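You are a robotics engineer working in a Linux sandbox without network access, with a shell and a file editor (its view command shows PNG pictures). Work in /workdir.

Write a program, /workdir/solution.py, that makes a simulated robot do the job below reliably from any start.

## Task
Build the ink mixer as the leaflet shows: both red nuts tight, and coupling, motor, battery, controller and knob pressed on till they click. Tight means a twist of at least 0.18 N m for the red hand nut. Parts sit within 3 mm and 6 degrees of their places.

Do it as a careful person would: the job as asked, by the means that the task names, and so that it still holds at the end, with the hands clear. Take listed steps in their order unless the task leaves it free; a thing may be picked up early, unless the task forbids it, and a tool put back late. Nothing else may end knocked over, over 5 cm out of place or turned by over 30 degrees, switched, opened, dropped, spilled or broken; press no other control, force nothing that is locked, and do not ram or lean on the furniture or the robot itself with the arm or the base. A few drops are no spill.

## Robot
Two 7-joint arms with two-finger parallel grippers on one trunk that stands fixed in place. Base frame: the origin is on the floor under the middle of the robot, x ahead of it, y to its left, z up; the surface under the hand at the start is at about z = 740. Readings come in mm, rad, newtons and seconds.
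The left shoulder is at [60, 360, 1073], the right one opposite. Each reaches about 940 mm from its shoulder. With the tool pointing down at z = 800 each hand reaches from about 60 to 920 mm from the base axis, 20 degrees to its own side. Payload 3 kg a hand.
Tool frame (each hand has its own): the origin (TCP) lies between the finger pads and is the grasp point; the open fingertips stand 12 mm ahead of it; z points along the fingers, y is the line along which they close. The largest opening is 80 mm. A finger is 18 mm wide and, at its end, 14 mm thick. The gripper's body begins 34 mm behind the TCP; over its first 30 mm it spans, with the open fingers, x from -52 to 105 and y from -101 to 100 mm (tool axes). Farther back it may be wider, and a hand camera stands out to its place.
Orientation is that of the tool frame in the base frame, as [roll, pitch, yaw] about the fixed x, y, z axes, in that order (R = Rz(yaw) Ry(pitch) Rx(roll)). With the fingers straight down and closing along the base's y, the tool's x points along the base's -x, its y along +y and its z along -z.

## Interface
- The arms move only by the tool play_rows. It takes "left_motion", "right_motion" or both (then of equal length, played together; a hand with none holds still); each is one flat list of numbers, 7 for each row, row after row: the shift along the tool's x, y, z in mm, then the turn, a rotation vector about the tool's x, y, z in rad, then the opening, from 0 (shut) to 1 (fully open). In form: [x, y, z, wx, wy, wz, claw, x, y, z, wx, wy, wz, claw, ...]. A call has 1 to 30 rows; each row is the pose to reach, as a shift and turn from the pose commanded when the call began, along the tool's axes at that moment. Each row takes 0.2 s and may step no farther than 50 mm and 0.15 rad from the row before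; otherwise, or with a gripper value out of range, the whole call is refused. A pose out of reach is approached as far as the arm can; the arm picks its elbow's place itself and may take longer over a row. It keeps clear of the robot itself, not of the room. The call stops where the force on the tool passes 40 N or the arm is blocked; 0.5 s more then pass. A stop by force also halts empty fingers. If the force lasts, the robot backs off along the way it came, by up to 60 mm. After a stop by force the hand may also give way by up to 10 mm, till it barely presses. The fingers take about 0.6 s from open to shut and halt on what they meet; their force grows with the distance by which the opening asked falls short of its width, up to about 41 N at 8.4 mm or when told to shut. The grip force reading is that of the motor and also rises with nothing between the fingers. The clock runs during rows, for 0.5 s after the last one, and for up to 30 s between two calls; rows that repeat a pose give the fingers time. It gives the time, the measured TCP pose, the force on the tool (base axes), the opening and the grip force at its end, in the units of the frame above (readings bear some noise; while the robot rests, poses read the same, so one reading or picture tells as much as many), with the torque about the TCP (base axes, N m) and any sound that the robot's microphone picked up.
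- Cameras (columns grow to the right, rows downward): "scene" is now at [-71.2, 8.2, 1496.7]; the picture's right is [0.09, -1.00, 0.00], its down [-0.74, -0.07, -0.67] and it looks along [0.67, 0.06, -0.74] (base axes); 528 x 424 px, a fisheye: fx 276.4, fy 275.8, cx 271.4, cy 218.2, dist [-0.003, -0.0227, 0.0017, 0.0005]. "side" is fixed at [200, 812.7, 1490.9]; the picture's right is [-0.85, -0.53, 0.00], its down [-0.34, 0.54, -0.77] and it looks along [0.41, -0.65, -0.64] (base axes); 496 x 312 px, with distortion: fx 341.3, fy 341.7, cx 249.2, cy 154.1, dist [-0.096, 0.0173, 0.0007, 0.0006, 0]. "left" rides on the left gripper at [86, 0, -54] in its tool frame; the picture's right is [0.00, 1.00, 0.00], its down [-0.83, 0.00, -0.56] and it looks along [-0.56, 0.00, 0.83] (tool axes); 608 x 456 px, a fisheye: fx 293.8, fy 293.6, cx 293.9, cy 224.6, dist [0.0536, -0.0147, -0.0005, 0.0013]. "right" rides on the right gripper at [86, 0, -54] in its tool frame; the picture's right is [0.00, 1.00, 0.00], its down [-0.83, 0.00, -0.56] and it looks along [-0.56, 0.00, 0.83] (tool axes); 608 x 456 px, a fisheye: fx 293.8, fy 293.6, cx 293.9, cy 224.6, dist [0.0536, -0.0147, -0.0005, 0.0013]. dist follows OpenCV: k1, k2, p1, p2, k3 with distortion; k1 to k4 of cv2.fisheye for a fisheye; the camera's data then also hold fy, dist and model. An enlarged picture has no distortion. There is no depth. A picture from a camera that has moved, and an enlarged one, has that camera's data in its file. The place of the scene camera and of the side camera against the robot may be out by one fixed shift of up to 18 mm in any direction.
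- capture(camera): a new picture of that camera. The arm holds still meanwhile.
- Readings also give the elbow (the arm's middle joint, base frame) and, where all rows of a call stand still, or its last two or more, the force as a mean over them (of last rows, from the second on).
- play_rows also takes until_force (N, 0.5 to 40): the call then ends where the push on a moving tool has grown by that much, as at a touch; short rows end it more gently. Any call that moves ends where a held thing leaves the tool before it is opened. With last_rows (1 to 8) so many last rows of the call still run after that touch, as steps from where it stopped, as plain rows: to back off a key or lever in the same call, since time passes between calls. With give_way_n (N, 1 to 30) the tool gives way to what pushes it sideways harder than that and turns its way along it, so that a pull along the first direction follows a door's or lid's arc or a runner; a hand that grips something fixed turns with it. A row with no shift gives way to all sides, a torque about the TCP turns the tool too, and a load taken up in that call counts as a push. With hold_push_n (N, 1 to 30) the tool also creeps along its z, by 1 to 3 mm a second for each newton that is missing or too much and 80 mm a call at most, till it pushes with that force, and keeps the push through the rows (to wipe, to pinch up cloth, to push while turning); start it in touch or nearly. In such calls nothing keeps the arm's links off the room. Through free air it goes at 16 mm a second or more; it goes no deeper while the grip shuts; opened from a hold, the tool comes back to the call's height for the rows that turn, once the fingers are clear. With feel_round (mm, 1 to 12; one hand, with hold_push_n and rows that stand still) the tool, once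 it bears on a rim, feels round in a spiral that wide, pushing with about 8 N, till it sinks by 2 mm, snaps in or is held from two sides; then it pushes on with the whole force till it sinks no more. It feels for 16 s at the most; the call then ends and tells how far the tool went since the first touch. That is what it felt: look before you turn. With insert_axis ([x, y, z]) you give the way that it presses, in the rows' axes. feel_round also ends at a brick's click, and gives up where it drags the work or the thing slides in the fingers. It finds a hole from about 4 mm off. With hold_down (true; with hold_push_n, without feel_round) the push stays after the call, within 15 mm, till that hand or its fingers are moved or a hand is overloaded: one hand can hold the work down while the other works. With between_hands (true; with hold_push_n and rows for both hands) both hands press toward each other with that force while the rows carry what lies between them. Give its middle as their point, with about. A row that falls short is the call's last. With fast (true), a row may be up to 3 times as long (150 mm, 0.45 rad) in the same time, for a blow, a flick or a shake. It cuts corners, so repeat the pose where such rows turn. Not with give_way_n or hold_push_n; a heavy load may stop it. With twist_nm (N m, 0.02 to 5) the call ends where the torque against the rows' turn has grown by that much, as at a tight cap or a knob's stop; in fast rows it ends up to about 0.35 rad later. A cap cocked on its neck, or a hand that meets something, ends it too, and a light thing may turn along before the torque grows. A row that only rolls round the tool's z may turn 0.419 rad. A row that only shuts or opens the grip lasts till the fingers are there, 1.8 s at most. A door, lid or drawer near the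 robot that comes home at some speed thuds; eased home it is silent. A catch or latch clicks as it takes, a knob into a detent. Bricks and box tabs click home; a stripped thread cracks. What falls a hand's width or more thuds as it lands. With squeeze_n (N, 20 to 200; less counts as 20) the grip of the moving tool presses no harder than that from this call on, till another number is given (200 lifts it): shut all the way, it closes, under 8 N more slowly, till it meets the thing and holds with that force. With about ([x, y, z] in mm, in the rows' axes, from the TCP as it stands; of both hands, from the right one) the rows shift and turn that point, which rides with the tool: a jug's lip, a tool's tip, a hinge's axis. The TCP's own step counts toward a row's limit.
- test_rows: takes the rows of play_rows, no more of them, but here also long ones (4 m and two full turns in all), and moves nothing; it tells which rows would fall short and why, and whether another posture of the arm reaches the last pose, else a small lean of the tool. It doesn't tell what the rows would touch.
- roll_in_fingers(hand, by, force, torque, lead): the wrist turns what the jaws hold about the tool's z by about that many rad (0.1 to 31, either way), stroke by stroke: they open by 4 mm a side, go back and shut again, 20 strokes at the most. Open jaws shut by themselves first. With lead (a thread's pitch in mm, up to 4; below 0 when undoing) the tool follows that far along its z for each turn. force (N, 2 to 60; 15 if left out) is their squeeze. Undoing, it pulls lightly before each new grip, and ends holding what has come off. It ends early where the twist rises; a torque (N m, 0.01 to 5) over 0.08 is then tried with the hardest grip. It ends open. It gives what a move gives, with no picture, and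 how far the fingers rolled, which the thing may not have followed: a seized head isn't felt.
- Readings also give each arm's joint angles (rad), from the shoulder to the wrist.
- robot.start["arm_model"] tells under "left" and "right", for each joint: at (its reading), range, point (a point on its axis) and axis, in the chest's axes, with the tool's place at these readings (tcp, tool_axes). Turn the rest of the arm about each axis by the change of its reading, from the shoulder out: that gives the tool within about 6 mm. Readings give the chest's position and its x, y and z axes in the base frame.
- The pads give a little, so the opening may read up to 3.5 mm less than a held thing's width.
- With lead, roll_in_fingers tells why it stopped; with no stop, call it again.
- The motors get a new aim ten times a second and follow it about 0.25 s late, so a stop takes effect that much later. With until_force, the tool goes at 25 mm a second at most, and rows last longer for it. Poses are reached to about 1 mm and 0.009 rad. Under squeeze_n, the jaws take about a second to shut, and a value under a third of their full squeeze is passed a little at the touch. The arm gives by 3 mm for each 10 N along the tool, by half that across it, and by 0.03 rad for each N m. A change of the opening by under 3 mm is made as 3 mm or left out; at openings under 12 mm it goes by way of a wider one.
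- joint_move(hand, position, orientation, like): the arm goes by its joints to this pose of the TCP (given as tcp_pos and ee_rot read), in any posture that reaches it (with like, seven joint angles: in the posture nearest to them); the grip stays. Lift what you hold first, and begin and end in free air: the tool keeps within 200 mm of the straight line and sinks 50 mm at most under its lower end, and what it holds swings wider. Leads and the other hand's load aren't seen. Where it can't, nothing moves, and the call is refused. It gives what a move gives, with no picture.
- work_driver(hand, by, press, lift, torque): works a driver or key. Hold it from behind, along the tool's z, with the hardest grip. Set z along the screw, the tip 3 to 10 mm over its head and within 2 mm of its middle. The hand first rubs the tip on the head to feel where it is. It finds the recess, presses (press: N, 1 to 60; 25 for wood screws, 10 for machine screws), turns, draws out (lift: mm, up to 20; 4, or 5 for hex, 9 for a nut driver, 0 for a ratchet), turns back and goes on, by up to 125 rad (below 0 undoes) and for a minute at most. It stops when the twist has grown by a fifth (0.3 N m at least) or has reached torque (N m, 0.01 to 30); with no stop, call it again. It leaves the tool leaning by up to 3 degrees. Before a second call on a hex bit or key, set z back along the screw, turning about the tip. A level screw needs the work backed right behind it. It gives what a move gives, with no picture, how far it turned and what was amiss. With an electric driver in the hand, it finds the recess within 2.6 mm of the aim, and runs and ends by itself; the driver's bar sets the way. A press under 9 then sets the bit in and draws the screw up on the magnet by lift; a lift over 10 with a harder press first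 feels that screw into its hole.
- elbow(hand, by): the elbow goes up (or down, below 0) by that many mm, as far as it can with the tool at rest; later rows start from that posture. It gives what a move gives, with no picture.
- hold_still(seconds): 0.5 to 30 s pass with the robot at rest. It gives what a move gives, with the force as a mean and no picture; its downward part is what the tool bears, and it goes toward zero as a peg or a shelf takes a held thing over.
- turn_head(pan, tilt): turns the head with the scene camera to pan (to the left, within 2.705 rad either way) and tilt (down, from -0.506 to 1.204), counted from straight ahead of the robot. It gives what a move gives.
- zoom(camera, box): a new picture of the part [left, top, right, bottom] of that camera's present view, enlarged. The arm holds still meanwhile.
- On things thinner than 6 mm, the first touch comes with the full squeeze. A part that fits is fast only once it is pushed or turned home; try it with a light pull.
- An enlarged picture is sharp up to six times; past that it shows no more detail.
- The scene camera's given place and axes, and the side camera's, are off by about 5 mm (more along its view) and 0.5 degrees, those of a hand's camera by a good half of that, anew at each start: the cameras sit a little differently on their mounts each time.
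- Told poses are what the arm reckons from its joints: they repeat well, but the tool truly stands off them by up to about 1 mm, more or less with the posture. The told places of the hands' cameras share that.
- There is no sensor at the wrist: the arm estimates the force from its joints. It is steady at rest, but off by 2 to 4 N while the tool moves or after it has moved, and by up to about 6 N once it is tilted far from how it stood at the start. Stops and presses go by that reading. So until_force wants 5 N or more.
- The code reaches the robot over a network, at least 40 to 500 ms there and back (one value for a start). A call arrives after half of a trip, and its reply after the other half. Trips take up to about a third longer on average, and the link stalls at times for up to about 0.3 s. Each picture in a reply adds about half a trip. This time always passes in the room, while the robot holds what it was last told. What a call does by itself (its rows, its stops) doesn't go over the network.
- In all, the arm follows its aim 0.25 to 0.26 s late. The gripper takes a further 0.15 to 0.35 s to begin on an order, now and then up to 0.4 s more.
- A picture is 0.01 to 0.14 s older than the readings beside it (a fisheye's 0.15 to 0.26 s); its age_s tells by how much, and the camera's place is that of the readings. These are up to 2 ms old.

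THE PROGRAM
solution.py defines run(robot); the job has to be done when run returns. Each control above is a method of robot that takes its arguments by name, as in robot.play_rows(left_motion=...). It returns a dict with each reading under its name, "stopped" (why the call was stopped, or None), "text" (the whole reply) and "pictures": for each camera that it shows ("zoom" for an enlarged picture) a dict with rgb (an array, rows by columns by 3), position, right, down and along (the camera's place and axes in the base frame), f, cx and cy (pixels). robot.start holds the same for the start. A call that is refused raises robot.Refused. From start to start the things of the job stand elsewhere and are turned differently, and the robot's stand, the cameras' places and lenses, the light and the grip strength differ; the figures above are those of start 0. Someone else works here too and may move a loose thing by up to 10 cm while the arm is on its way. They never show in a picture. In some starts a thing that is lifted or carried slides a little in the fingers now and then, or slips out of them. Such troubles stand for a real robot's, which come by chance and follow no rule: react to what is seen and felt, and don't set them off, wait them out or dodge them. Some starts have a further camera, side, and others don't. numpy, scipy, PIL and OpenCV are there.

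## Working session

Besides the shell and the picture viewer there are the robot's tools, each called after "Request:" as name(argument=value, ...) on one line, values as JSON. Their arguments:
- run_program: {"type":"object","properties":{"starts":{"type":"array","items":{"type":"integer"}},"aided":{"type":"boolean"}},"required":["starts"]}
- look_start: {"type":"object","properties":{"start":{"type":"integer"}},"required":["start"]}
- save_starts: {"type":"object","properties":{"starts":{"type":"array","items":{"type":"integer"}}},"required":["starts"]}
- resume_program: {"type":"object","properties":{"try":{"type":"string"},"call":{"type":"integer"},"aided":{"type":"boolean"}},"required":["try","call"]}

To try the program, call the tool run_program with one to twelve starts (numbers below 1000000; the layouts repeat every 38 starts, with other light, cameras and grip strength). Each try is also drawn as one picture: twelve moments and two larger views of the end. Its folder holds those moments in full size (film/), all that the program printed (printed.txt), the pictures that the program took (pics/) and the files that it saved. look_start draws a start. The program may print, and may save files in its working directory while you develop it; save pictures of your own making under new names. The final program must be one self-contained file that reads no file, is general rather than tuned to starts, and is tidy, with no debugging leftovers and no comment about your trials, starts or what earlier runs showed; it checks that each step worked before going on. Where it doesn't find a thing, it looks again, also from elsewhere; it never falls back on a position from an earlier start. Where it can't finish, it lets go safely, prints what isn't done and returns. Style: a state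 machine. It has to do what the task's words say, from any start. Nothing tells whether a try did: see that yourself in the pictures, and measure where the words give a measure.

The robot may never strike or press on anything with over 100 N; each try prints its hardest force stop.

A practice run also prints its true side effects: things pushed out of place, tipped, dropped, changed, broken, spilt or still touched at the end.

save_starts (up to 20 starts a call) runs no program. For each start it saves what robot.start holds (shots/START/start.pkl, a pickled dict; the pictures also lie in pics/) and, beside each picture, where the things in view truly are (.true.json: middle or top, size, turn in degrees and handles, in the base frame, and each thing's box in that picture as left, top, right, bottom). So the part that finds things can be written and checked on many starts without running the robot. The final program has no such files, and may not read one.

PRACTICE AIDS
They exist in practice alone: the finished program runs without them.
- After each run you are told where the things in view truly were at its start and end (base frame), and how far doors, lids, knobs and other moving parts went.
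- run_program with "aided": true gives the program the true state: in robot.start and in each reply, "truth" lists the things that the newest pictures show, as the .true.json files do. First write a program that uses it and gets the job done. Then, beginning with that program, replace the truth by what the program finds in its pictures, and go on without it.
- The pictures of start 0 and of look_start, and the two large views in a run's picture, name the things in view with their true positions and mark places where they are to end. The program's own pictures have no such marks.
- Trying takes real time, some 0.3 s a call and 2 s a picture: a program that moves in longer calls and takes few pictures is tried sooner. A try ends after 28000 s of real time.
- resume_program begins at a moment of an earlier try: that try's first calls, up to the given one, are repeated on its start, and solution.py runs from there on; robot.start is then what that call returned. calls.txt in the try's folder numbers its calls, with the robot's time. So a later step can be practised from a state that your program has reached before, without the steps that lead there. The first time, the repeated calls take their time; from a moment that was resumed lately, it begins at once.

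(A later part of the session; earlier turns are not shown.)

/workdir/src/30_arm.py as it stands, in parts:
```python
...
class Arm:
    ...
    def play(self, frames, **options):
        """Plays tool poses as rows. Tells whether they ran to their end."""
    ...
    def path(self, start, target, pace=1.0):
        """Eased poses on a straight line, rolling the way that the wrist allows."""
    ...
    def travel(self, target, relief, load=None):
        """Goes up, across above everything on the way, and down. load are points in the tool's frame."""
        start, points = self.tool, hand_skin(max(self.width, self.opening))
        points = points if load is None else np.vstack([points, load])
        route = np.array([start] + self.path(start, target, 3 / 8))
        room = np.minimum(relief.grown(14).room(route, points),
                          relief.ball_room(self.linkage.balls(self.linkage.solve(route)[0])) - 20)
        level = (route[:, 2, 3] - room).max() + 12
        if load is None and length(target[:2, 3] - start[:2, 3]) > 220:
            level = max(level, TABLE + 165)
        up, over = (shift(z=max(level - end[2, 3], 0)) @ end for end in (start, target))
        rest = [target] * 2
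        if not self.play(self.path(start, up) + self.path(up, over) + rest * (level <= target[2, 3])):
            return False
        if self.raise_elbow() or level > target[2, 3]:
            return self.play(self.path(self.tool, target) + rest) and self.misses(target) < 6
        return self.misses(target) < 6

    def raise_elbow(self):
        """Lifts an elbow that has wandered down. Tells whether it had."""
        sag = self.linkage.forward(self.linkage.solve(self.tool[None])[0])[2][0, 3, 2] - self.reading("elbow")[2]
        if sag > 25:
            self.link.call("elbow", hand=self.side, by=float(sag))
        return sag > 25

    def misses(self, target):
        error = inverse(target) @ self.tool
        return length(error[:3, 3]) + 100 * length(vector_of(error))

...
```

```bash
cd /workdir && cat src/50_job.py dev/hook.py dev/mk.sh dev/bk.sh dev/viz.py dev/tools.py dev/truth.py
```

```text
# ------------------------------------------------------------------ the job

class Builder:
    """The job as a state machine: each state does one thing and returns the next state."""

    def __init__(self, robot):
        self.link, self.steps = Link(robot), leaflet()
        for step in self.steps:
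            step.part = Thing(step.name)
        self.bench = Bench([step.part for step in self.steps])
        self.planner = Planner(self.bench, [Arm(self.link, side) for side in ("left", "right")])
        self.scout = Scout(self.bench, self.planner)
        self.step = self.part = self.move = self.arm = self.hold = None
        self.staging, self.tries = False, Counter()

    def run(self):
        state = self.survey
        while state:
            state = state()

    def again(self, state, limit):
        """A state once more, as long as this step has tries left for it."""
        self.tries[state.__name__] += 1
        return state if self.tries[state.__name__] <= limit else self.give_up

    def seat(self, step, on="stand"):
        """The upright pose of a step's part on the stand, or on one of the parts before it."""
        thing, origin = next(((s.part, s.seat) for s in self.steps if s.name == on), (self.bench.stand, 0))
        keyed = thing if thing.kind.period > 6 else self.bench.stand
        return pose(place(thing.frame, step.seat - origin)) @ turn("z", heading(keyed.frame[:3, 0]))

    @property
    def load(self):
        """The held part's points in the tool's frame."""
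        return place(self.hold, self.part.shape.points)

    # -------------------------------------------------------------- getting ready

    def survey(self):
        if not self.bench.read_survey(self.scout.survey((-40 * self.tries["survey"], 50 * self.tries["survey"]))):
            return self.again(self.survey, 2)
        return self.draw_stand

    def draw_stand(self):
        route, stand = self.planner.stand_route(), self.bench.stand
        if route:
            arm, tools = route
            self.scout.call_up(arm)
            arm.opening = HOOK
            if arm.travel(shift(z=120) @ tools[0], self.bench.relief()) and self.bench.track_mixer([arm.zoom(stand.points, 0)]):
                change = pose((place(stand.frame, RING) - tools[0][:3, 3]))
                if arm.lift(-80, pace=0.7) and arm.move(change @ tools[0], until_force=10):
                    arm.jaws(HOOK + 16)
                    before = arm.tool
                    arm.play([tool @ inverse(tools[0]) @ before for tool in tools[1:] + tools[-1:] * 2])
                    self.bench.shift_mixer(pose((arm.tool - before)[:3, 3] * (1, 1, 0)))
                    arm.jaws(HOOK)
                arm.lift(120, rest=2)
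                self.bench.track_mixer([arm.zoom(stand.points, 0)], reaches=(10, 5, 2, 1))
        return self.next_step

    def next_step(self):
        self.step = next((step for step in self.steps if not step.part.fitted), None)
        if self.step is None:
            return self.finish
        self.part, self.tries = self.step.part, Counter()
        return self.locate

    # -------------------------------------------------------------- fetching a part

    def locate(self):
        if self.part.frame is None or not self.scout.locate(self.part):
            return self.again(self.search, 4)
        return self.again(self.plan, 8)

    def search(self):
        part = self.part
        self.bench.review(part, self.scout.survey() if part.frame is None else self.scout.look_round(part))
        return self.locate

    def plan(self):
        self.move = self.planner.to_seat(self.step, self.seat(self.step, self.step.socket))
        self.staging = self.move is None
        if self.staging:
            self.move = self.planner.to_free_spot(self.part, self.seat(self.step))
        return self.pick if self.move else self.give_up

    def pick(self):
        part, move = self.part, self.move
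        self.arm = arm = move.arm
        self.scout.call_up(arm)
        arm.opening = min(move.grip.width + 2 * PICK_GAP, WIDE)
        if not arm.travel(shift(z=40) @ part.frame @ move.grasp, self.bench.relief()):
            return self.locate
        seen = fit(part.shape, part.frame, [arm.zoom(part.points)], (3, 1.5, 0.8), (5, 5, 0.3, 0.003, 0.003, 0.02), self.bench.others(part))
        if seen.share < 0.4:
            return self.locate
        part.frame = seen.frame
        grasp = part.frame @ move.grasp
        if not (arm.move(shift(z=12) @ grasp, until_force=10) and arm.move(grasp, rest=1, until_force=10)):
            arm.lift(40)
            return self.locate
        error = inverse(arm.tool) @ grasp
        self.hold = shift(error[0, 3], 0, error[2, 3]) @ turn("y", vector_of(error)[1]) @ inverse(move.grasp)
        arm.jaws(0, squeeze_n=200)
        if abs(arm.width - move.grip.width + 1) > 3.5:
            arm.jaws(move.grip.width + 2 * PICK_GAP)
            arm.lift(40)
            return self.locate
        arm.lift(20, pace=0.5)
        return self.set_down if self.staging else self.carry

    def measure_hold(self, picture):
        """Refits the part in the fingers. Tells whether it is still there."""
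        tool = self.arm.tool
        seen = fit(self.part.shape, tool @ self.hold, [picture], (4, 2, 1, 0.7), (1.5, 0.15, 1.5, 0.004, 0.03, 0.004), axes=tool[:3, :3])
        self.hold, self.part.frame = inverse(tool) @ seen.frame, seen.frame
        return seen.share > 0.35

    def tool_for(self, frame):
        return frame @ inverse(self.hold)

    def let_go(self):
        arm = self.arm
        self.part.frame = arm.tool @ self.hold
        arm.jaws(self.move.grip.width + 2 * RELEASE_GAP)
        self.hold = None
        arm.lift(30, pace=0.5)

    def set_down(self):
        arm, goal = self.arm, self.move.goal
        arm.travel(self.tool_for(shift(z=25) @ goal), self.bench.relief(self.part), self.load)
        self.measure_hold(arm.zoom(place(arm.tool, self.load)))
        arm.move(self.tool_for(shift(z=5) @ goal), until_force=8)
        arm.move(self.tool_for(shift(z=-4) @ goal), pace=0.05, until_force=5)
        self.let_go()
        self.part.frame = goal
        return self.locate

    # -------------------------------------------------------------- fitting a part

    def goal(self, on):
        """The step's seat on a thing, turned as the held part will come."""
        seat, period = self.seat(self.step, on), self.part.kind.period
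        spin = heading((inverse(seat) @ self.move.goal)[:3, 0])
        return seat @ turn("z", period * round(spin / period) if period > 3 else spin)

    def rim(self):
        """How far above its seat the part can first touch something."""
        return -self.bench.relief(self.part).grown(4).room(self.goal(self.step.guide)[None], self.part.shape.skin)[0]

    def carry(self):
        arm, part, step = self.arm, self.part, self.step
        heights = [self.rim() + 14]
        if step.seat[2] + heights[0] < 90:
            heights.insert(0, 135 - step.seat[2])
        for height in heights:
            goal = self.goal(step.guide)
            if not arm.travel(self.tool_for(shift(z=height) @ goal), self.bench.relief(part), self.load):
                return self.give_up
            held = place(arm.tool, self.load)
            picture = arm.zoom(np.vstack([held, place(shift(z=min(height, 60)) @ inverse(shift(z=height)), held) - 40 * UP]), 25)
            if not self.measure_hold(picture) or not self.bench.track_mixer([picture], [(part.shape, part.frame)]):
                return self.give_up
        return self.insert

    def lower(self, goal, slack):
        """Lowers the part to a goal, feeling for the way where it catches. Tells whether it got there."""
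        arm = self.arm
        for _ in range(3):
            arm.move(self.tool_for(shift(z=-1) @ goal), until_force=7)
            if (arm.tool @ self.hold - goal)[2, 3] < slack:
                return True
            arm.push(10, feel_round=4)
            goal = shift(*(arm.tool @ self.hold - goal)[:2, 3]) @ goal
        return False

    def insert(self):
        arm, step, rim = self.arm, self.step, self.rim()
        entry = self.goal(step.guide)
        arm.move(self.tool_for(shift(z=rim + 4) @ entry), pace=0.1, rest=1)
        if step.guide != step.socket and not self.lower(shift(z=rim - 14) @ entry, 3):
            return self.give_up
        slack = dict(leave=3 + step.drop, screw=rim - 1.5, press=rim - 2)[step.finish]
        if not self.lower(self.goal(step.socket), slack):
            return self.give_up
        return dict(leave=self.release, screw=self.screw, press=self.press)[step.finish]

    def screw(self):
        for _ in range(4):
            reply = self.link.call("roll_in_fingers", hand=self.arm.side, by=31, lead=1.25, torque=0.3)
            if reply["stopped"]:
                break
        return self.release

    def press(self):
        self.arm.push(30, rows=12)
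        return self.release

    def release(self):
        self.let_go()
        self.part.frame = self.goal(self.step.socket)
        return self.check

    def check(self):
        found = self.scout.inspect(self.arm, self.step)
        if found is None:
            return self.give_up
        self.part.frame, self.part.fitted = found.frame, True
        return self.next_step

    # -------------------------------------------------------------- ending

    def give_up(self):
        print("Not done:", ", ".join(step.name for step in self.steps if not step.part.fitted))
        return None

    def finish(self):
        self.scout.call_up(None)
        return None


def run(robot):
    Builder(robot).run()


# ---- development hook (never part of the final program)
import pickle, time, os, types
RESUME = None  #R
_STD = ("time:", "left_", "right_", "chest", "head pan", "left joints", "right joints")
_n = [0]
import builtins
def _log(*a, **k):
    with open('log.txt', 'a') as f: builtins.print(*a, file=f)
_pics = []
_call = Link.call
def _r(a, k=1): return np.round(np.asarray(a, float), k).tolist()
import re
def _short(t): return re.sub(r"; the commanded pose[^|]*", "", t.replace("the force on the tool changed by as much as was asked", "TOUCH")).replace("stopped in row", "row")
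def _logged(self, control, **kw):
    before = self.reply
    r = _call(self, control, **kw); _n[0] += 1
    extra = [l for l in r["text"].splitlines() if l.strip() and not l.startswith(_STD + ("stops so far",))]
    opts = {k: v for k, v in kw.items() if not k.endswith("motion") and k != "insert_axis"}
    side = kw.get("hand") or ("left" if "left_motion" in kw else "right")
    if control not in ("zoom", "capture") and (opts or r["stopped"] or extra):
        _log("     #%d %s %s at %s F%s w%.1f %s" % (_n[0], side[0], " ".join("%s=%s" % (k[:5], v) for k, v in opts.items()), _r(r[side + "_tcp_pos"]), _r(r[side + "_ft_force"], 0), r[side + "_gripper_width"], _short(" | ".join(extra))[:420]))
    if control not in ("zoom", "capture"): _post.append((_n[0], control, side, r[side + "_joint angles"], r[side + "_elbow"], r[side + "_tcp_pos"], r[side + "_ee_rot"]))
    return r
_post = []
Link.call = _logged
_pinit = Picture.__init__
def _pi(self, data, camera, blinds=()):
    _pinit(self, data, camera, blinds); self.n = _n[0]; self.raw = {k: v for k, v in data.items() if k != "rgb"}
Picture.__init__ = _pi
def _fs(f): return "%s L%.1f sh%.2f ev%.0f sc%.2f" % (_r(f.frame[:3, 3]), np.degrees(lean(f.frame)), f.share, f.evidence, f.score) if f.frame is not None else "-"
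_recs = []
def _bench(B): return dict(clutter=B.clutter, top=B.top, stand=B.stand.frame, fix=[(t.name, t.frame) for t in B.fixtures], parts=[{k: v for k, v in p.__dict__.items() if k not in ("kind", "shape")} for p in B.parts])
def _pp(P): return [dict(n=p.n, raw=p.raw, mount=p.camera.mount, grey=p.camera.grey, blinds=[f for _, f in p.blinds]) for p in P]
def _wrap(cls, name, show, pics):
    f = getattr(cls, name)
    def g(self, *a, **k):
        B = self if isinstance(self, Bench) else self.bench
        rec = dict(what=name, n=_n[0], bench=_bench(B), pics=_pp(pics(a)))
        before = {id(t): t.frame for t in B.things()}; before["hold"] = getattr(self, "hold", None)
        if a and isinstance(a[0], Thing): rec["part"] = B.parts.index(a[0])
        if name == "measure_hold": rec.update(part=B.parts.index(self.part), hold=self.hold, tool=self.arm.tool)
        r = f(self, *a, **k); rec["after"] = _bench(B); _recs.append(rec)
        if name == "recognise": rec["best"] = r[0].frame
        _log("    ", name, [p["n"] for p in rec["pics"]], show(self, a, r, before)); return r
    setattr(cls, name, g)
_fit = fit; _last = [None]
def fit(*a, **k):
    _last[0] = _fit(*a, **k); return _last[0]
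_wrap(Bench, "recognise", lambda s, a, r, b: _fs(r[0]) + " rival " + _fs(r[1]), lambda a: a[1])
_wrap(Bench, "track_mixer", lambda s, a, r, b: "%s sh%.2f d%s rot%s" % (r, _last[0].share, _r((s.stand.frame - b[id(s.stand)])[:3, 3]), _r(1000 * vector_of(s.stand.frame @ inverse(b[id(s.stand)])), 0)), lambda a: a[0])
_wrap(Builder, "measure_hold", lambda s, a, r, b: "%s sh%.2f d%s rot%s" % (r, _last[0].share, _r(place(s.hold, s.part.shape.centre) - place(b["hold"], s.part.shape.centre)), _r(1000 * vector_of(s.hold @ inverse(b["hold"])), 0)), lambda a: a[:1])
def _snap(J, state):
    return dict(state=state.__name__, n=_n[0], bench=_bench(J.bench), arms=[(a.camera.mount, a.camera.grey, a.opening) for a in J.planner.arms],
                step=J.steps.index(J.step) if J.step else None, part=J.bench.parts.index(J.part) if J.part else None, tries=dict(J.tries), hold=J.hold, staging=J.staging,
                arm=J.planner.arms.index(J.arm) if J.arm else None,
                move=J.move and (J.planner.arms.index(J.move.arm), J.move.grasp, J.move.grip.__dict__, J.move.goal))
def _restore(J, s):
    B, d, A = J.bench, s["bench"], J.planner.arms
    B.clutter, B.top, B.stand.frame = d["clutter"], d["top"], d["stand"]; B.fixtures = [Thing(*t) for t in d["fix"]]
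    for p, v in zip(B.parts, d["parts"]): p.__dict__.update(v)
    for a, v in zip(A, s["arms"]): a.camera.mount, a.camera.grey, a.opening = v
    J.step = None if s["step"] is None else J.steps[s["step"]]; J.part = None if s["part"] is None else B.parts[s["part"]]
    J.tries, J.hold, J.staging = Counter(s["tries"]), s["hold"], s["staging"]; J.arm = None if s["arm"] is None else A[s["arm"]]
    if s["move"]: J.move = Move(A[s["move"][0]], s["move"][1], types.SimpleNamespace(**s["move"][2]), s["move"][3])
    _n[0] = s["n"]
    return getattr(J, s["state"])
def run(robot):
    first, snaps = robot.start, []
    if RESUME:
        saved = pickle.load(open("/workdir/runs/%s/dev.pkl" % RESUME[0], "rb")); first = saved["first"]
        J = Builder(types.SimpleNamespace(start=first)); J.link.robot, J.link.reply = robot, robot.start
        snaps = [s for s in saved["snaps"] if s["n"] <= RESUME[1]]
        s = [s for s in snaps if s["n"] == RESUME[1]][0]; state = _restore(J, s); snaps = [s for s in snaps if s["n"] < RESUME[1]]
    else:
        J = Builder(robot); state = J.survey
    try:
        while state:
            snaps.append(_snap(J, state)); name = state.__name__
            if name == "next_step" and STOP and J.step and J.step.name == STOP: break
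            _log("[%d] t%.0f %s %s" % (_n[0], J.link.reply["time"], name, J.part.name if J.part else ""), flush=True)
            state = state()
            if name == "plan" and J.move:
                m = J.move; T = J.part.frame @ m.grasp; E = m.goal @ m.grasp
                _log("     %s %s w%d z%.0f tilt %.0f->%.0f lean %.0f->%.0f to %s" % ("STAGE" if J.staging else "SEAT", m.arm.side, m.grip.width, m.grasp[2, 3], tilt_of(T) * np.sign(T[2, 0]), tilt_of(E) * np.sign(E[2, 0]), np.degrees(lean(J.part.frame)), np.degrees(lean(m.goal)), _r(m.goal[:2, 3], 0)))
            if name == "check" and J.step.part.fitted:
                _log("     seat error", _r(local(J.seat(J.step), J.step.part.frame[:3, 3])), _fs(_last[0]))
    finally:
        pickle.dump(dict(first={k: v for k, v in first.items()}, snaps=snaps, recs=_recs, post=_post), open("dev.pkl", "wb"))
STOP = None
#!/bin/bash
# dev/mk.sh [run call [stop-after-part]]: build solution.py with the hook, resuming from a snapshot
cd /workdir; dev/bk.sh dev/hook.py
if [ -n "$2" ]; then sed -i "s/^RESUME = None  #R/RESUME = ('$1', $2)/" solution.py; fi
if [ -n "$3" ]; then sed -i "s/^STOP = None/STOP = '$3'/" solution.py; fi
python3 -c "import ast;ast.parse(open('solution.py').read())"
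sed -i 's/^def run(robot):$/def run(robot):/' solution.py
#!/bin/bash
# keep a copy of the sources, then build
d=/workdir/bak/$(date +%d_%H%M%S); mkdir -p $d; cp /workdir/src/*.py $d/; cat /workdir/src/*.py $@ > /workdir/solution.py
import sys; sys.path.insert(0,'/workdir/dev')
from tools import *
def load(*names):
    g={}
    for f in sorted(glob.glob('/workdir/src/*.py')):
        if not names or any(f.split('/')[-1].startswith(n) for n in names):
            exec(compile(open(f).read(),f,'exec'),g)
    return g
G=load(); globals().update({k:v for k,v in G.items() if not k.startswith('__')})
def draw(pic,items,size=None,crop=None,others=(),gain=True):
    im=norm(pic.rgb,99.5,.75) if gain else pic.rgb.copy()
    k=1;o=np.zeros(2)
    if crop is not None:
        P,half=crop; c=pic.pixels(np.asarray(P,float)); h=half*pic.scale(P); k=(size or 400)/(2*h); o=c-h
        im=cv2.warpAffine(pic.rgb,np.array([[k,0,-k*o[0]],[0,k,-k*o[1]]]),(size or 400,size or 400),flags=cv2.INTER_CUBIC)
        im=norm(np.maximum(im,1),99.5,.75)
    im=np.ascontiguousarray(im)
    for sh,fr in items:
        p,a,c=sh.edges(local(fr,pic.eye)); p=place(fr,p); s=pic.shows(p,others)
        for u,cc in zip((pic.pixels(p)[s]-o)*k,c[s]):
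            cv2.circle(im,(int(u[0]*16),int(u[1]*16)),20,(255,0,255) if cc else (0,255,255),-1,cv2.LINE_AA,4)
    return im
KIND={'stand':'stand','beaker':'beaker','paddle':'paddle','lid':'lid','tube':'spacer','bridge':'bridge','bush':'bush','nut':'nut','coupling':'coupling','motor':'motor','pack':'battery','controller':'controller','knob':'knob'}
def kind(t): return KIND.get(t['name'].split()[-1])
def true_frame(t,sh):
    R=turn('z',np.radians(t['yaw']))
    return shift(*t['centre'])@R@shift(*-sh.centre)
from truth import truth
def survey(run):
    out=pickle.load(open(run+'/out.pkl','rb')); M={'left':Camera(),'right':Camera()}; P=[]
    for side,d,T,w in out:
        f=shift(y=w/2); P.append(Picture(d,M[side],[(FINGER,T@f),(FINGER,T@turn('z',np.pi)@f),(PALM,T)]))
    for c in M.values(): c.grey=np.median(np.vstack([p.ratios[p.clear][::7] for p in P if p.camera is c]),0)-np.float32((.19,.21))
    return P
SHAPES={k:v.shape for k,v in KINDS.items()}
def num(run): return int(run.split('start')[-1])
import numpy as np, pickle, cv2, glob, json, sys
from PIL import Image, ImageDraw
def norm(im,p=98,g=0.8):
    im=im.astype(float); return (np.clip(im/np.percentile(im,p),0,1)**g*255).astype('uint8')
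def sheet(ims,cols,path='/tmp/m.png',size=None,labels=None):
    if size: ims=[cv2.resize(i,(size,int(size*i.shape[0]/i.shape[1])),interpolation=cv2.INTER_AREA) for i in ims]
    h=max(i.shape[0] for i in ims); w=max(i.shape[1] for i in ims)
    W=Image.new('RGB',(w*cols,h*((len(ims)+cols-1)//cols))); d=ImageDraw.Draw(W)
    for k,i in enumerate(ims):
        W.paste(Image.fromarray(np.ascontiguousarray(i)),((k%cols)*w,(k//cols)*h))
        if labels: d.text(((k%cols)*w+3,(k//cols)*h+2),str(labels[k]),fill=(255,255,0),font_size=14)
    W.save(path)
def last(pat='*'): return sorted(glob.glob('/workdir/runs/'+pat))[-1]
import json,glob
def truth(n):
    n=n%38; out=[]
    for f in glob.glob(f'/workdir/shots/{n}/pics/*.true.json'):
        for t in json.load(open(f))['things']:
            if not any(o['name']==t['name'] and o['centre']==t['centre'] for o in out): out.append(t)
    return out
```

```bash
cd /workdir && ls runs && cat runs/016_start0/log.txt | grep -v "until=10\|squee" | cut -c1-260 | tail -120
```

```text
003_start0
004_start0
005_start0
006_start0
007_start0
008_start0
009_start11
009_start2
009_start4
010_start13
010_start14
010_start16
010_start17
010_start22
010_start23
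010_start24
010_start26
010_start28
010_start33
010_start36
010_start37
011_start0
012_start0
013_start0
014_start0
015_start0
016_start0
017_start0
[264] t998 next_step coupling
[264] t998 locate motor
     recognise [266, 268] [617.1, 309.6, 773.6] L92.8 sh0.21 ev-241 sc0.09 rival [593.0, 261.7, 775.1] L89.5 sh0.17 ev-273 sc0.10
[268] t1010 search motor
[277] t1039 locate motor
     recognise [279, 281] [676.3, 244.0, 771.8] L89.4 sh0.73 ev437 sc0.53 rival [677.6, 306.0, 773.0] L90.7 sh0.41 ev9 sc0.29
[281] t1051 plan motor
     STAGE left w48 z58 tilt 35->-48 lean 89->6 to [600.0, 334.0]
[281] t1051 pick motor
[287] t1064 set_down motor
     measure_hold [290] True sh0.77 d[-1.0, -0.4, -0.4] rot[2.0, 14.0, -3.0]
     #291 l until=8 at [600.3, 328.9, 812.1] F[-1.0, 0.0, -1.0] w47.6 
     #292 l until=5 at [600.3, 328.9, 808.4] F[0.0, -2.0, 1.0] w47.6 row 6 (left hand): TOUCH
[294] t1079 locate motor
     recognise [296, 298] [600.2, 333.6, 748.5] L0.1 sh0.75 ev513 sc0.48 rival [600.4, 332.5, 831.1] L178.3 sh0.32 ev-119 sc0.20
[298] t1089 plan motor
     SEAT left w48 z53 tilt 0->0 lean 0->0 to [574.0, 104.0]
[298] t1089 pick motor
[304] t1103 carry motor
     measure_hold [306] True sh0.71 d[0.9, -0.4, -0.1] rot[-1.0, -18.0, 0.0]
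     track_mixer [306] True sh0.64 d[-0.0, 0.7, 0.6] rot[2.0, -0.0, 2.0]
[306] t1107 insert motor
     #308 l until=7 at [574.5, 102.7, 907.3] F[-0.0, 0.0, 2.0] w46.5 row 2 (left hand): TOUCH
[308] t1112 press motor
     #309 l hold_=30 at [574.4, 103.5, 905.6] F[-5.0, 6.0, 28.0] w46.5 heard: snap
[309] t1115 release motor
[311] t1118 check motor
     track_mixer [313, 315] True sh0.71 d[0.2, -0.3, -0.3] rot[-2.0, 1.0, -1.0]
     seat error [-0.0, 0.0, 0.0] [573.9, 103.8, 852.6] L0.0 sh0.72 ev449 sc0.52
[315] t1127 next_step motor
[315] t1127 locate battery
     recognise [319, 321] [683.5, -89.5, 763.7] L89.8 sh0.71 ev198 sc0.53 rival [677.0, -54.0, 763.7] L90.0 sh0.53 ev78 sc0.40
[321] t1148 plan battery
     STAGE left w50 z16 tilt -30->45 lean 90->15 to [615.0, -267.0]
[321] t1148 pick battery
     #324 l  at [682.4, -72.9, 836.4] F[1.0, -2.0, 1.0] w67.6 the left wrist leant on something, up to 23 N | heard: pop | stops so far: 1 | row 25 (left hand): the arm was blocked (hand on something outside)
[324] t1163 locate battery
     #325 l  at [420.7, 479.9, 1081.0] F[1.0, -1.0, 1.0] w67.6 heard: snap | stops so far: 1
     #326 r  at [688.6, -69.7, 842.1] F[1.0, -1.0, 2.0] w80.1 stops so far: 1
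     #328 r  at [672.3, -67.2, 841.6] F[1.0, -0.0, 0.0] w80.1 stops so far: 1
     recognise [327, 329] [683.5, -89.1, 763.6] L89.2 sh0.68 ev177 sc0.51 rival [676.8, -53.8, 763.8] L89.5 sh0.52 ev71 sc0.39
[329] t1181 plan battery
     STAGE left w50 z16 tilt -29->45 lean 89->15 to [615.0, -267.0]
[329] t1181 pick battery
     #330 r  at [420.3, -479.0, 1080.4] F[1.0, 1.0, 2.0] w80.1 stops so far: 1
     #331 r  at [420.6, -480.9, 1080.2] F[1.0, 1.0, 2.0] w80.1 stops so far: 1
     #332 l  at [682.4, -73.4, 834.9] F[-0.0, -1.0, 1.0] w67.6 the left wrist leant on something, up to 28 N | stops so far: 2 | row 26 (left hand): the arm was blocked (hand on something outside)
[332] t1196 locate battery
     #333 l  at [421.6, 480.5, 1082.0] F[-0.0, -3.0, 1.0] w67.6 the left wrist leant on something, up to 10 N | stops so far: 2
     #334 r  at [688.5, -70.0, 841.3] F[0.0, 0.0, 2.0] w80.1 stops so far: 2
     #336 r  at [671.8, -66.5, 841.2] F[-0.0, 0.0, 1.0] w80.1 stops so far: 2
     recognise [335, 337] [684.0, -89.2, 764.5] L89.7 sh0.75 ev220 sc0.56 rival [677.0, -52.0, 769.2] L97.4 sh0.51 ev69 sc0.38
[337] t1215 plan battery
     STAGE left w50 z26 tilt -24->58 lean 90->8 to [618.0, -269.0]
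[337] t1215 pick battery
     #338 r  at [422.7, -481.2, 1080.4] F[-1.0, -0.0, 1.0] w80.1 stops so far: 2
     #339 r  at [419.9, -479.9, 1080.2] F[-1.0, 0.0, 1.0] w80.1 stops so far: 2
     #340 l  at [680.7, -64.6, 819.4] F[1.0, -0.0, 1.0] w67.6 the left forearm leant on something, up to 15 N | stops so far: 3 | row 26 (left hand): the arm was blocked (forearm on something outside)
[340] t1230 locate battery
     #341 l  at [420.6, 480.3, 1080.9] F[1.0, 0.0, 0.0] w67.6 the left forearm leant on something, up to 6 N | stops so far: 3
     #342 r  at [688.9, -69.9, 842.4] F[0.0, -0.0, 2.0] w80.1 stops so far: 3
     #344 r  at [672.7, -66.1, 842.0] F[0.0, -1.0, 0.0] w80.1 stops so far: 3
     recognise [343, 345] [683.8, -89.1, 764.7] L89.9 sh0.70 ev187 sc0.52 rival [676.8, -51.8, 768.7] L96.7 sh0.50 ev61 sc0.37
[345] t1248 plan battery
     STAGE left w50 z21 tilt -24->51 lean 90->15 to [615.0, -267.0]
[345] t1248 pick battery
     #346 r  at [420.3, -479.8, 1080.5] F[-0.0, -0.0, 1.0] w80.1 stops so far: 3
     #347 r  at [420.2, -480.8, 1079.6] F[-1.0, -0.0, 1.0] w80.1 stops so far: 3
     #348 l  at [680.8, -68.4, 821.3] F[1.0, -1.0, 1.0] w67.6 the left forearm leant on something, up to 17 N | stops so far: 4 | row 26 (left hand): the arm was blocked (forearm on something outside)
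[348] t1264 locate battery
     #349 l  at [422.1, 480.9, 1080.2] F[3.0, -1.0, 1.0] w67.6 the left forearm leant on something, up to 9 N | stops so far: 4
     #350 r  at [688.7, -69.4, 842.1] F[0.0, 1.0, 1.0] w80.1 stops so far: 4
     #352 r  at [672.9, -66.5, 842.4] F[1.0, -1.0, 1.0] w80.1 stops so far: 4
     recognise [351, 353] [684.3, -89.0, 764.4] L90.2 sh0.71 ev197 sc0.53 rival [677.0, -51.7, 768.4] L96.6 sh0.52 ev73 sc0.38
[353] t1282 plan battery
     STAGE left w50 z16 tilt -30->45 lean 90->15 to [615.0, -267.0]
[353] t1282 pick battery
     #354 r  at [419.5, -480.8, 1079.5] F[0.0, -2.0, 1.0] w80.1 stops so far: 4
     #355 r  at [420.4, -479.6, 1080.5] F[-0.0, -2.0, 2.0] w80.1 stops so far: 4
     #356 l  at [685.1, -72.3, 837.7] F[0.0, -0.0, 1.0] w67.6 the left forearm leant on something, up to 22 N | stops so far: 5 | row 25 (left hand): the arm was blocked (forearm on something outside)
[356] t1297 locate battery
     #357 l  at [419.8, 480.3, 1080.0] F[1.0, -1.0, 1.0] w67.6 the left forearm leant on something, up to 6 N | stops so far: 5
     #358 r  at [689.5, -69.9, 842.2] F[0.0, -1.0, 2.0] w80.1 stops so far: 5
     #360 r  at [673.1, -66.4, 841.8] F[1.0, -0.0, 1.0] w80.1 stops so far: 5
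     recognise [359, 361] [683.7, -89.0, 764.7] L89.9 sh0.76 ev230 sc0.57 rival [676.9, -51.6, 768.8] L96.7 sh0.52 ev74 sc0.38
[361] t1316 plan battery
     STAGE left w50 z20 tilt -24->51 lean 90->15 to [615.0, -267.0]
[361] t1316 pick battery
     #362 r  at [420.5, -480.2, 1079.4] F[0.0, 0.0, 1.0] w80.1 stops so far: 5
     #363 r  at [420.4, -480.1, 1079.5] F[0.0, 0.0, 1.0] w80.1 stops so far: 5
     #364 l  at [683.5, -68.7, 819.0] F[0.0, -1.0, 1.0] w67.6 the left forearm leant on something, up to 19 N | stops so far: 6 | row 26 (left hand): the arm was blocked (forearm on something outside)
[364] t1331 locate battery
     #365 l  at [419.9, 480.6, 1081.2] F[1.0, -2.0, -1.0] w67.6 the left forearm leant on something, up to 9 N | stops so far: 6
     #366 r  at [688.8, -69.4, 842.1] F[0.0, 0.0, 1.0] w80.1 stops so far: 6
     #368 r  at [671.9, -66.7, 843.2] F[1.0, -2.0, 2.0] w80.1 stops so far: 6
     recognise [367, 369] [684.2, -88.8, 764.7] L89.8 sh0.74 ev215 sc0.55 rival [676.9, -51.5, 768.7] L96.8 sh0.50 ev64 sc0.37
[369] t1350 plan battery
     STAGE left w50 z20 tilt -24->51 lean 90->15 to [615.0, -267.0]
[369] t1350 pick battery
     #370 r  at [420.5, -479.9, 1079.7] F[1.0, -1.0, 1.0] w80.1 stops so far: 6
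     #371 r  at [420.4, -479.8, 1079.7] F[1.0, -1.0, 0.0] w80.1 stops so far: 6
     #372 l  at [685.1, -71.6, 816.9] F[-1.0, -0.0, 1.0] w67.6 the left forearm leant on something, up to 49 N | hardest press of base, trunk or arm so far: 49 N | stops so far: 7 | row 27 (left hand): the arm was blocked (forearm on something outside)
[372] t1365 locate battery
     #373 l  at [419.5, 479.7, 1080.8] F[2.0, -1.0, 1.0] w67.6 the left forearm leant on something, up to 7 N | hardest press of base, trunk or arm so far: 49 N | stops so far: 7
     #374 r  at [688.2, -69.1, 842.2] F[0.0, -0.0, 2.0] w80.1 hardest press of base, trunk or arm so far: 49 N | stops so far: 7
     #376 r  at [672.6, -66.3, 842.2] F[1.0, -1.0, 1.0] w80.1 hardest press of base, trunk or arm so far: 49 N | stops so far: 7
     recognise [375, 377] [684.1, -89.0, 764.9] L90.2 sh0.73 ev207 sc0.54 rival [677.2, -51.6, 768.8] L96.6 sh0.51 ev71 sc0.38
[377] t1384 plan battery
     STAGE left w50 z20 tilt -24->51 lean 90->15 to [615.0, -267.0]
[377] t1384 pick battery
     #378 r  at [421.5, -479.3, 1082.4] F[1.0, -1.0, 1.0] w80.1 hardest press of base, trunk or arm so far: 49 N | stops so far: 7
     #379 r  at [419.9, -480.3, 1079.5] F[0.0, -1.0, 1.0] w80.1 hardest press of base, trunk or arm so far: 49 N | stops so far: 7
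     #380 l  at [681.5, -70.6, 817.2] F[0.0, -1.0, 2.0] w67.6 the left forearm leant on something, up to 13 N | hardest press of base, trunk or arm so far: 49 N | stops so far: 8 | row 26 (left hand): the arm was blocked (forearm on something outside)
[380] t1399 locate battery
     #381 l  at [420.5, 480.8, 1080.0] F[2.0, -2.0, 1.0] w67.6 the left forearm leant on something, up to 5 N | hardest press of base, trunk or arm so far: 49 N | stops so far: 8
     #382 r  at [688.8, -69.4, 842.5] F[-0.0, -0.0, 2.0] w80.1 hardest press of base, trunk or arm so far: 49 N | stops so far: 8
     #384 r  at [672.5, -65.9, 842.3] F[0.0, -1.0, 2.0] w80.1 hardest press of base, trunk or arm so far: 49 N | stops so far: 8
     recognise [383, 385] [684.0, -89.2, 765.1] L89.8 sh0.72 ev205 sc0.54 rival [677.0, -51.8, 769.6] L97.0 sh0.51 ev70 sc0.38
[385] t1417 give_up battery
```

View /workdir/start0/pics/000_scene.png

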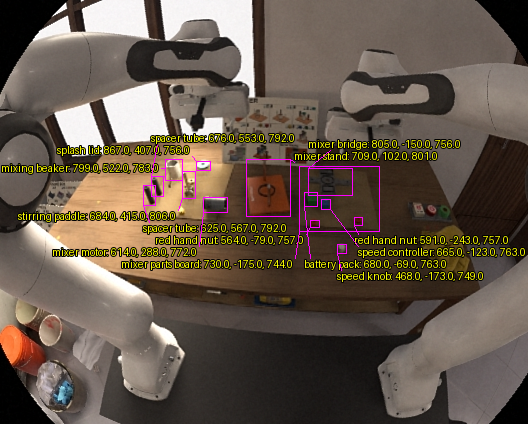

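```bash
cd /workdir && python3 - <<'E'
import re
p='src/30_arm.py'; s=open(p).read()
s=s.replace('''        rest = [target] * 2
        if not self.play(self.path(start, up) + self.path(up, over) + rest * (level <= target[2, 3])):
            return False
        if self.raise_elbow() or level > target[2, 3]:
            return self.play(self.path(self.tool, target) + rest) and self.misses(target) < 6
        return self.misses(target) < 6
''','''        descends, rest = level > target[2, 3], [target] * 2
        if not self.play(self.path(start, up) + self.path(up, over) + ([] if descends else rest)):
            return False
        if self.raise_elbow() or descends:
            return self.play(self.path(self.tool, target) + rest) and self.misses(target) < 6
        return self.misses(target) < 6
''')
open(p,'w').write(s)
E
dev/mk.sh 016_start0 315
```

```text
(no output)
```

Request:
resume_program(try="016_start0", call=315)

```text
start 0: the program ran to its end; ended at 1405 s after 107 calls; force stops 0; side effects: none; picture: runs/018_start0/film.png
truly, at the start (base frame, mm): mixer stand middle [709.0, 102.0, 801.0], turned -167.0 degrees; mixing beaker middle [799.0, 522.0, 783.0], turned 94.0 degrees; stirring paddle middle [684.0, 415.0, 806.0], turned -123.0 degrees; splash lid middle [867.0, 407.0, 756.0], turned 59.0 degrees; spacer tube middle [625.0, 567.0, 792.0], turned -34.0 degrees; spacer tube middle [676.0, 553.0, 792.0], turned -61.0 degrees; mixer bridge middle [805.0, -150.0, 756.0], turned -90.0 degrees; shaft bush middle [750.0, 426.0, 756.0], turned 81.0 degrees; red hand nut middle [564.0, -79.0, 757.0], turned 150.0 degrees; red hand nut middle [591.0, -243.0, 757.0], turned 105.0 degrees; drive coupling middle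 [578.0, 416.0, 757.0], turned 74.0 degrees; mixer motor middle [614.0, 288.0, 772.0], turned 84.0 degrees; battery pack middle [680.0, -69.0, 763.0], turned -170.0 degrees; speed controller middle [665.0, -123.0, 763.0], turned -176.0 degrees; speed knob middle [468.0, -173.0, 749.0], turned 24.0 degrees; mixer parts board middle [730.0, -175.0, 744.0], turned -90.0 degrees
truly, at the end (base frame, mm): mixer stand middle [565.0, 101.0, 801.0], turned -164.0 degrees; mixing beaker middle [574.0, 103.0, 789.0], turned 95.0 degrees; splash lid middle [574.0, 104.0, 826.0], turned 45.0 degrees; spacer tube middle [493.0, 80.0, 798.0], turned -33.0 degrees; spacer tube middle [637.0, 122.0, 798.0], turned -60.0 degrees; mixer bridge middle [565.0, 101.0, 850.0], turned -164.0 degrees; red hand nut middle [493.0, 80.0, 861.0], turned 121.0 degrees; red hand nut middle [637.0, 122.0, 861.0], turned 57.0 degrees; mixer motor middle [574.0, 104.0, 894.0], turned -117.0 degrees; battery pack middle [590.0, 50.0, 872.0], turned 16.0 degrees; speed controller middle [559.0, 158.0, 868.0], turned -163.0 degrees; speed knob middle [559.0, 158.0, 883.0], turned 27.0 degrees; yellow t-shirt middle [475.0, -583.0, 772.0], its own corners (two of the hem, then the upper outer ends) [[470.0, -504.0, 741.0], [479.0, -576.0, 741.0], [376.0, -632.0, 741.0], [551.0, -528.0, 741.0]], the middle of its top edge [452.0, -667.0, 745.0], 21% lying open; tag bundle middle [675.0, -520.0, 754.0], turned -90.0 degrees; badge tin middle [675.0, -583.0, 756.0], turned -90.0 degrees; extras tray middle [675.0, -585.0, 746.0], turned -90.0 degrees
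```

```bash
cd /workdir && cat runs/018_start0/log.txt | grep -v "until=10\|squee" | cut -c1-260 | tail -70
```

```text
[315] t1127 next_step motor
[315] t1127 locate battery
     #318 l hand=left by=70.97933895516098 at [419.8, 479.7, 1080.3] F[0.0, -0.0, 0.0] w79.6 
     recognise [322, 324] [683.6, -89.4, 764.0] L89.7 sh0.72 ev206 sc0.54 rival [676.6, -52.2, 768.5] L97.5 sh0.51 ev67 sc0.37
[324] t1152 plan battery
     STAGE left w50 z27 tilt -6->61 lean 90->23 to [604.0, 337.0]
[324] t1152 pick battery
[333] t1183 set_down battery
     measure_hold [336] True sh0.89 d[0.2, -0.1, -0.6] rot[-5.0, 2.0, 1.0]
     #337 l until=8 at [602.5, 333.4, 787.3] F[0.0, -0.0, 1.0] w49.9 
     #338 l until=5 at [602.8, 333.2, 781.8] F[0.0, 0.0, 3.0] w49.9 row 6 (left hand): TOUCH
[340] t1198 locate battery
     recognise [342, 344] [606.3, 342.6, 748.4] L0.0 sh0.75 ev231 sc0.43 rival [606.8, 341.8, 784.8] L178.7 sh0.73 ev161 sc0.39
[344] t1212 plan battery
     SEAT left w50 z30 tilt 15->15 lean 0->0 to [590.0, 50.0]
[344] t1212 pick battery
[351] t1229 carry battery
     measure_hold [354] True sh0.58 d[-0.0, -0.2, -0.4] rot[1.0, 3.0, -2.0]
     track_mixer [354] True sh0.77 d[-0.1, -0.2, 0.5] rot[0.0, -1.0, -2.0]
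[354] t1235 insert battery
     #356 l until=7 at [589.8, 49.7, 887.1] F[0.0, -1.0, 1.0] w49.9 row 2 (left hand): TOUCH
[356] t1239 press battery
     #357 l hold_=30 at [589.8, 49.4, 881.6] F[-6.0, 7.0, 29.0] w49.9 heard: snap
[357] t1242 release battery
[359] t1246 check battery
     track_mixer [361, 363] True sh0.70 d[-0.1, -0.1, -0.3] rot[1.0, 1.0, 1.0]
     seat error [-0.2, 0.0, -0.6] [589.5, 49.7, 852.0] L0.3 sh0.82 ev280 sc0.43
[363] t1256 next_step battery
[363] t1256 locate controller
     recognise [367, 369] [665.1, -123.8, 749.4] L0.0 sh0.70 ev132 sc0.51 rival [665.4, -123.7, 771.4] L178.9 sh0.70 ev110 sc0.52
     recognise [367, 369, 371] [665.0, -123.8, 749.2] L0.0 sh0.73 ev219 sc0.57 rival [664.7, -123.9, 771.3] L178.9 sh0.73 ev184 sc0.59
     recognise [367, 369, 371, 373] [665.1, -123.8, 749.2] L0.1 sh0.73 ev297 sc0.61 rival [664.9, -123.8, 771.2] L179.4 sh0.73 ev244 sc0.61
[373] t1289 plan controller
     SEAT right w40 z24 tilt 22->22 lean 0->0 to [558.0, 157.0]
[373] t1289 pick controller
[379] t1303 carry controller
     measure_hold [382] True sh0.51 d[-0.1, 0.1, 0.5] rot[-1.0, -8.0, 1.0]
     track_mixer [382] True sh0.89 d[0.4, 0.5, -0.9] rot[-3.0, 1.0, 6.0]
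[382] t1310 insert controller
     #384 r until=7 at [559.5, 157.0, 876.6] F[0.0, 0.0, 1.0] w39.3 heard: snap | row 2 (right hand): TOUCH
[384] t1314 press controller
     #385 r hold_=30 at [559.5, 157.1, 876.5] F[-6.0, -9.0, 29.0] w39.3 
[385] t1317 release controller
[387] t1320 check controller
     track_mixer [389, 391] True sh0.62 d[0.4, -1.4, 1.4] rot[-1.0, -4.0, -6.0]
     seat error [-0.0, 0.2, -0.3] [558.7, 156.5, 852.8] L2.0 sh0.81 ev168 sc0.59
[391] t1332 next_step controller
[391] t1332 locate knob
     recognise [394, 396] [467.5, -174.5, 741.8] L0.0 sh0.78 ev115 sc0.58 rival [467.4, -174.3, 759.3] L179.2 sh0.54 ev46 sc0.40
[396] t1345 plan knob
     SEAT left w24 z16 tilt -8->-8 lean 0->0 to [559.0, 157.0]
[396] t1345 pick knob
[404] t1365 carry knob
     measure_hold [407] True sh0.81 d[-0.4, -0.1, 1.0] rot[-0.0, 15.0, 0.0]
     track_mixer [407] True sh0.63 d[-0.5, 0.5, -0.8] rot[0.0, -0.0, -1.0]
[407] t1372 insert knob
     #409 l until=7 at [558.6, 158.2, 899.8] F[-0.0, 0.0, 0.0] w22.6 row 2 (left hand): TOUCH
     #410 l hold_=10 feel_=4 at [558.7, 158.9, 892.4] F[0.0, -1.0, 3.0] w22.6 the left tool went since the first touch: [-0.2, 0.6, -7.0] | row 3 (left hand): it sank and bears again, or is held from two sides
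     #411 l until=7 at [558.8, 158.8, 892.5] F[0.0, -1.0, 3.0] w22.6 row 1 (left hand): TOUCH
[411] t1380 press knob
     #412 l hold_=30 at [558.6, 159.2, 891.1] F[-11.0, 2.0, 28.0] w22.6 heard: snap
[412] t1383 release knob
[414] t1387 check knob
     track_mixer [416, 419] True sh0.66 d[0.3, -0.1, -1.0] rot[-0.0, 3.0, 1.0]
     seat error [-0.4, 0.3, -0.1] [559.2, 157.0, 873.8] L1.0 sh0.64 ev75 sc0.45
[419] t1397 next_step knob
[419] t1397 finish knob
     #421 l hand=left by=42.93726829793877 at [420.4, 480.3, 1078.6] F[1.0, -1.0, 2.0] w79.6 
```

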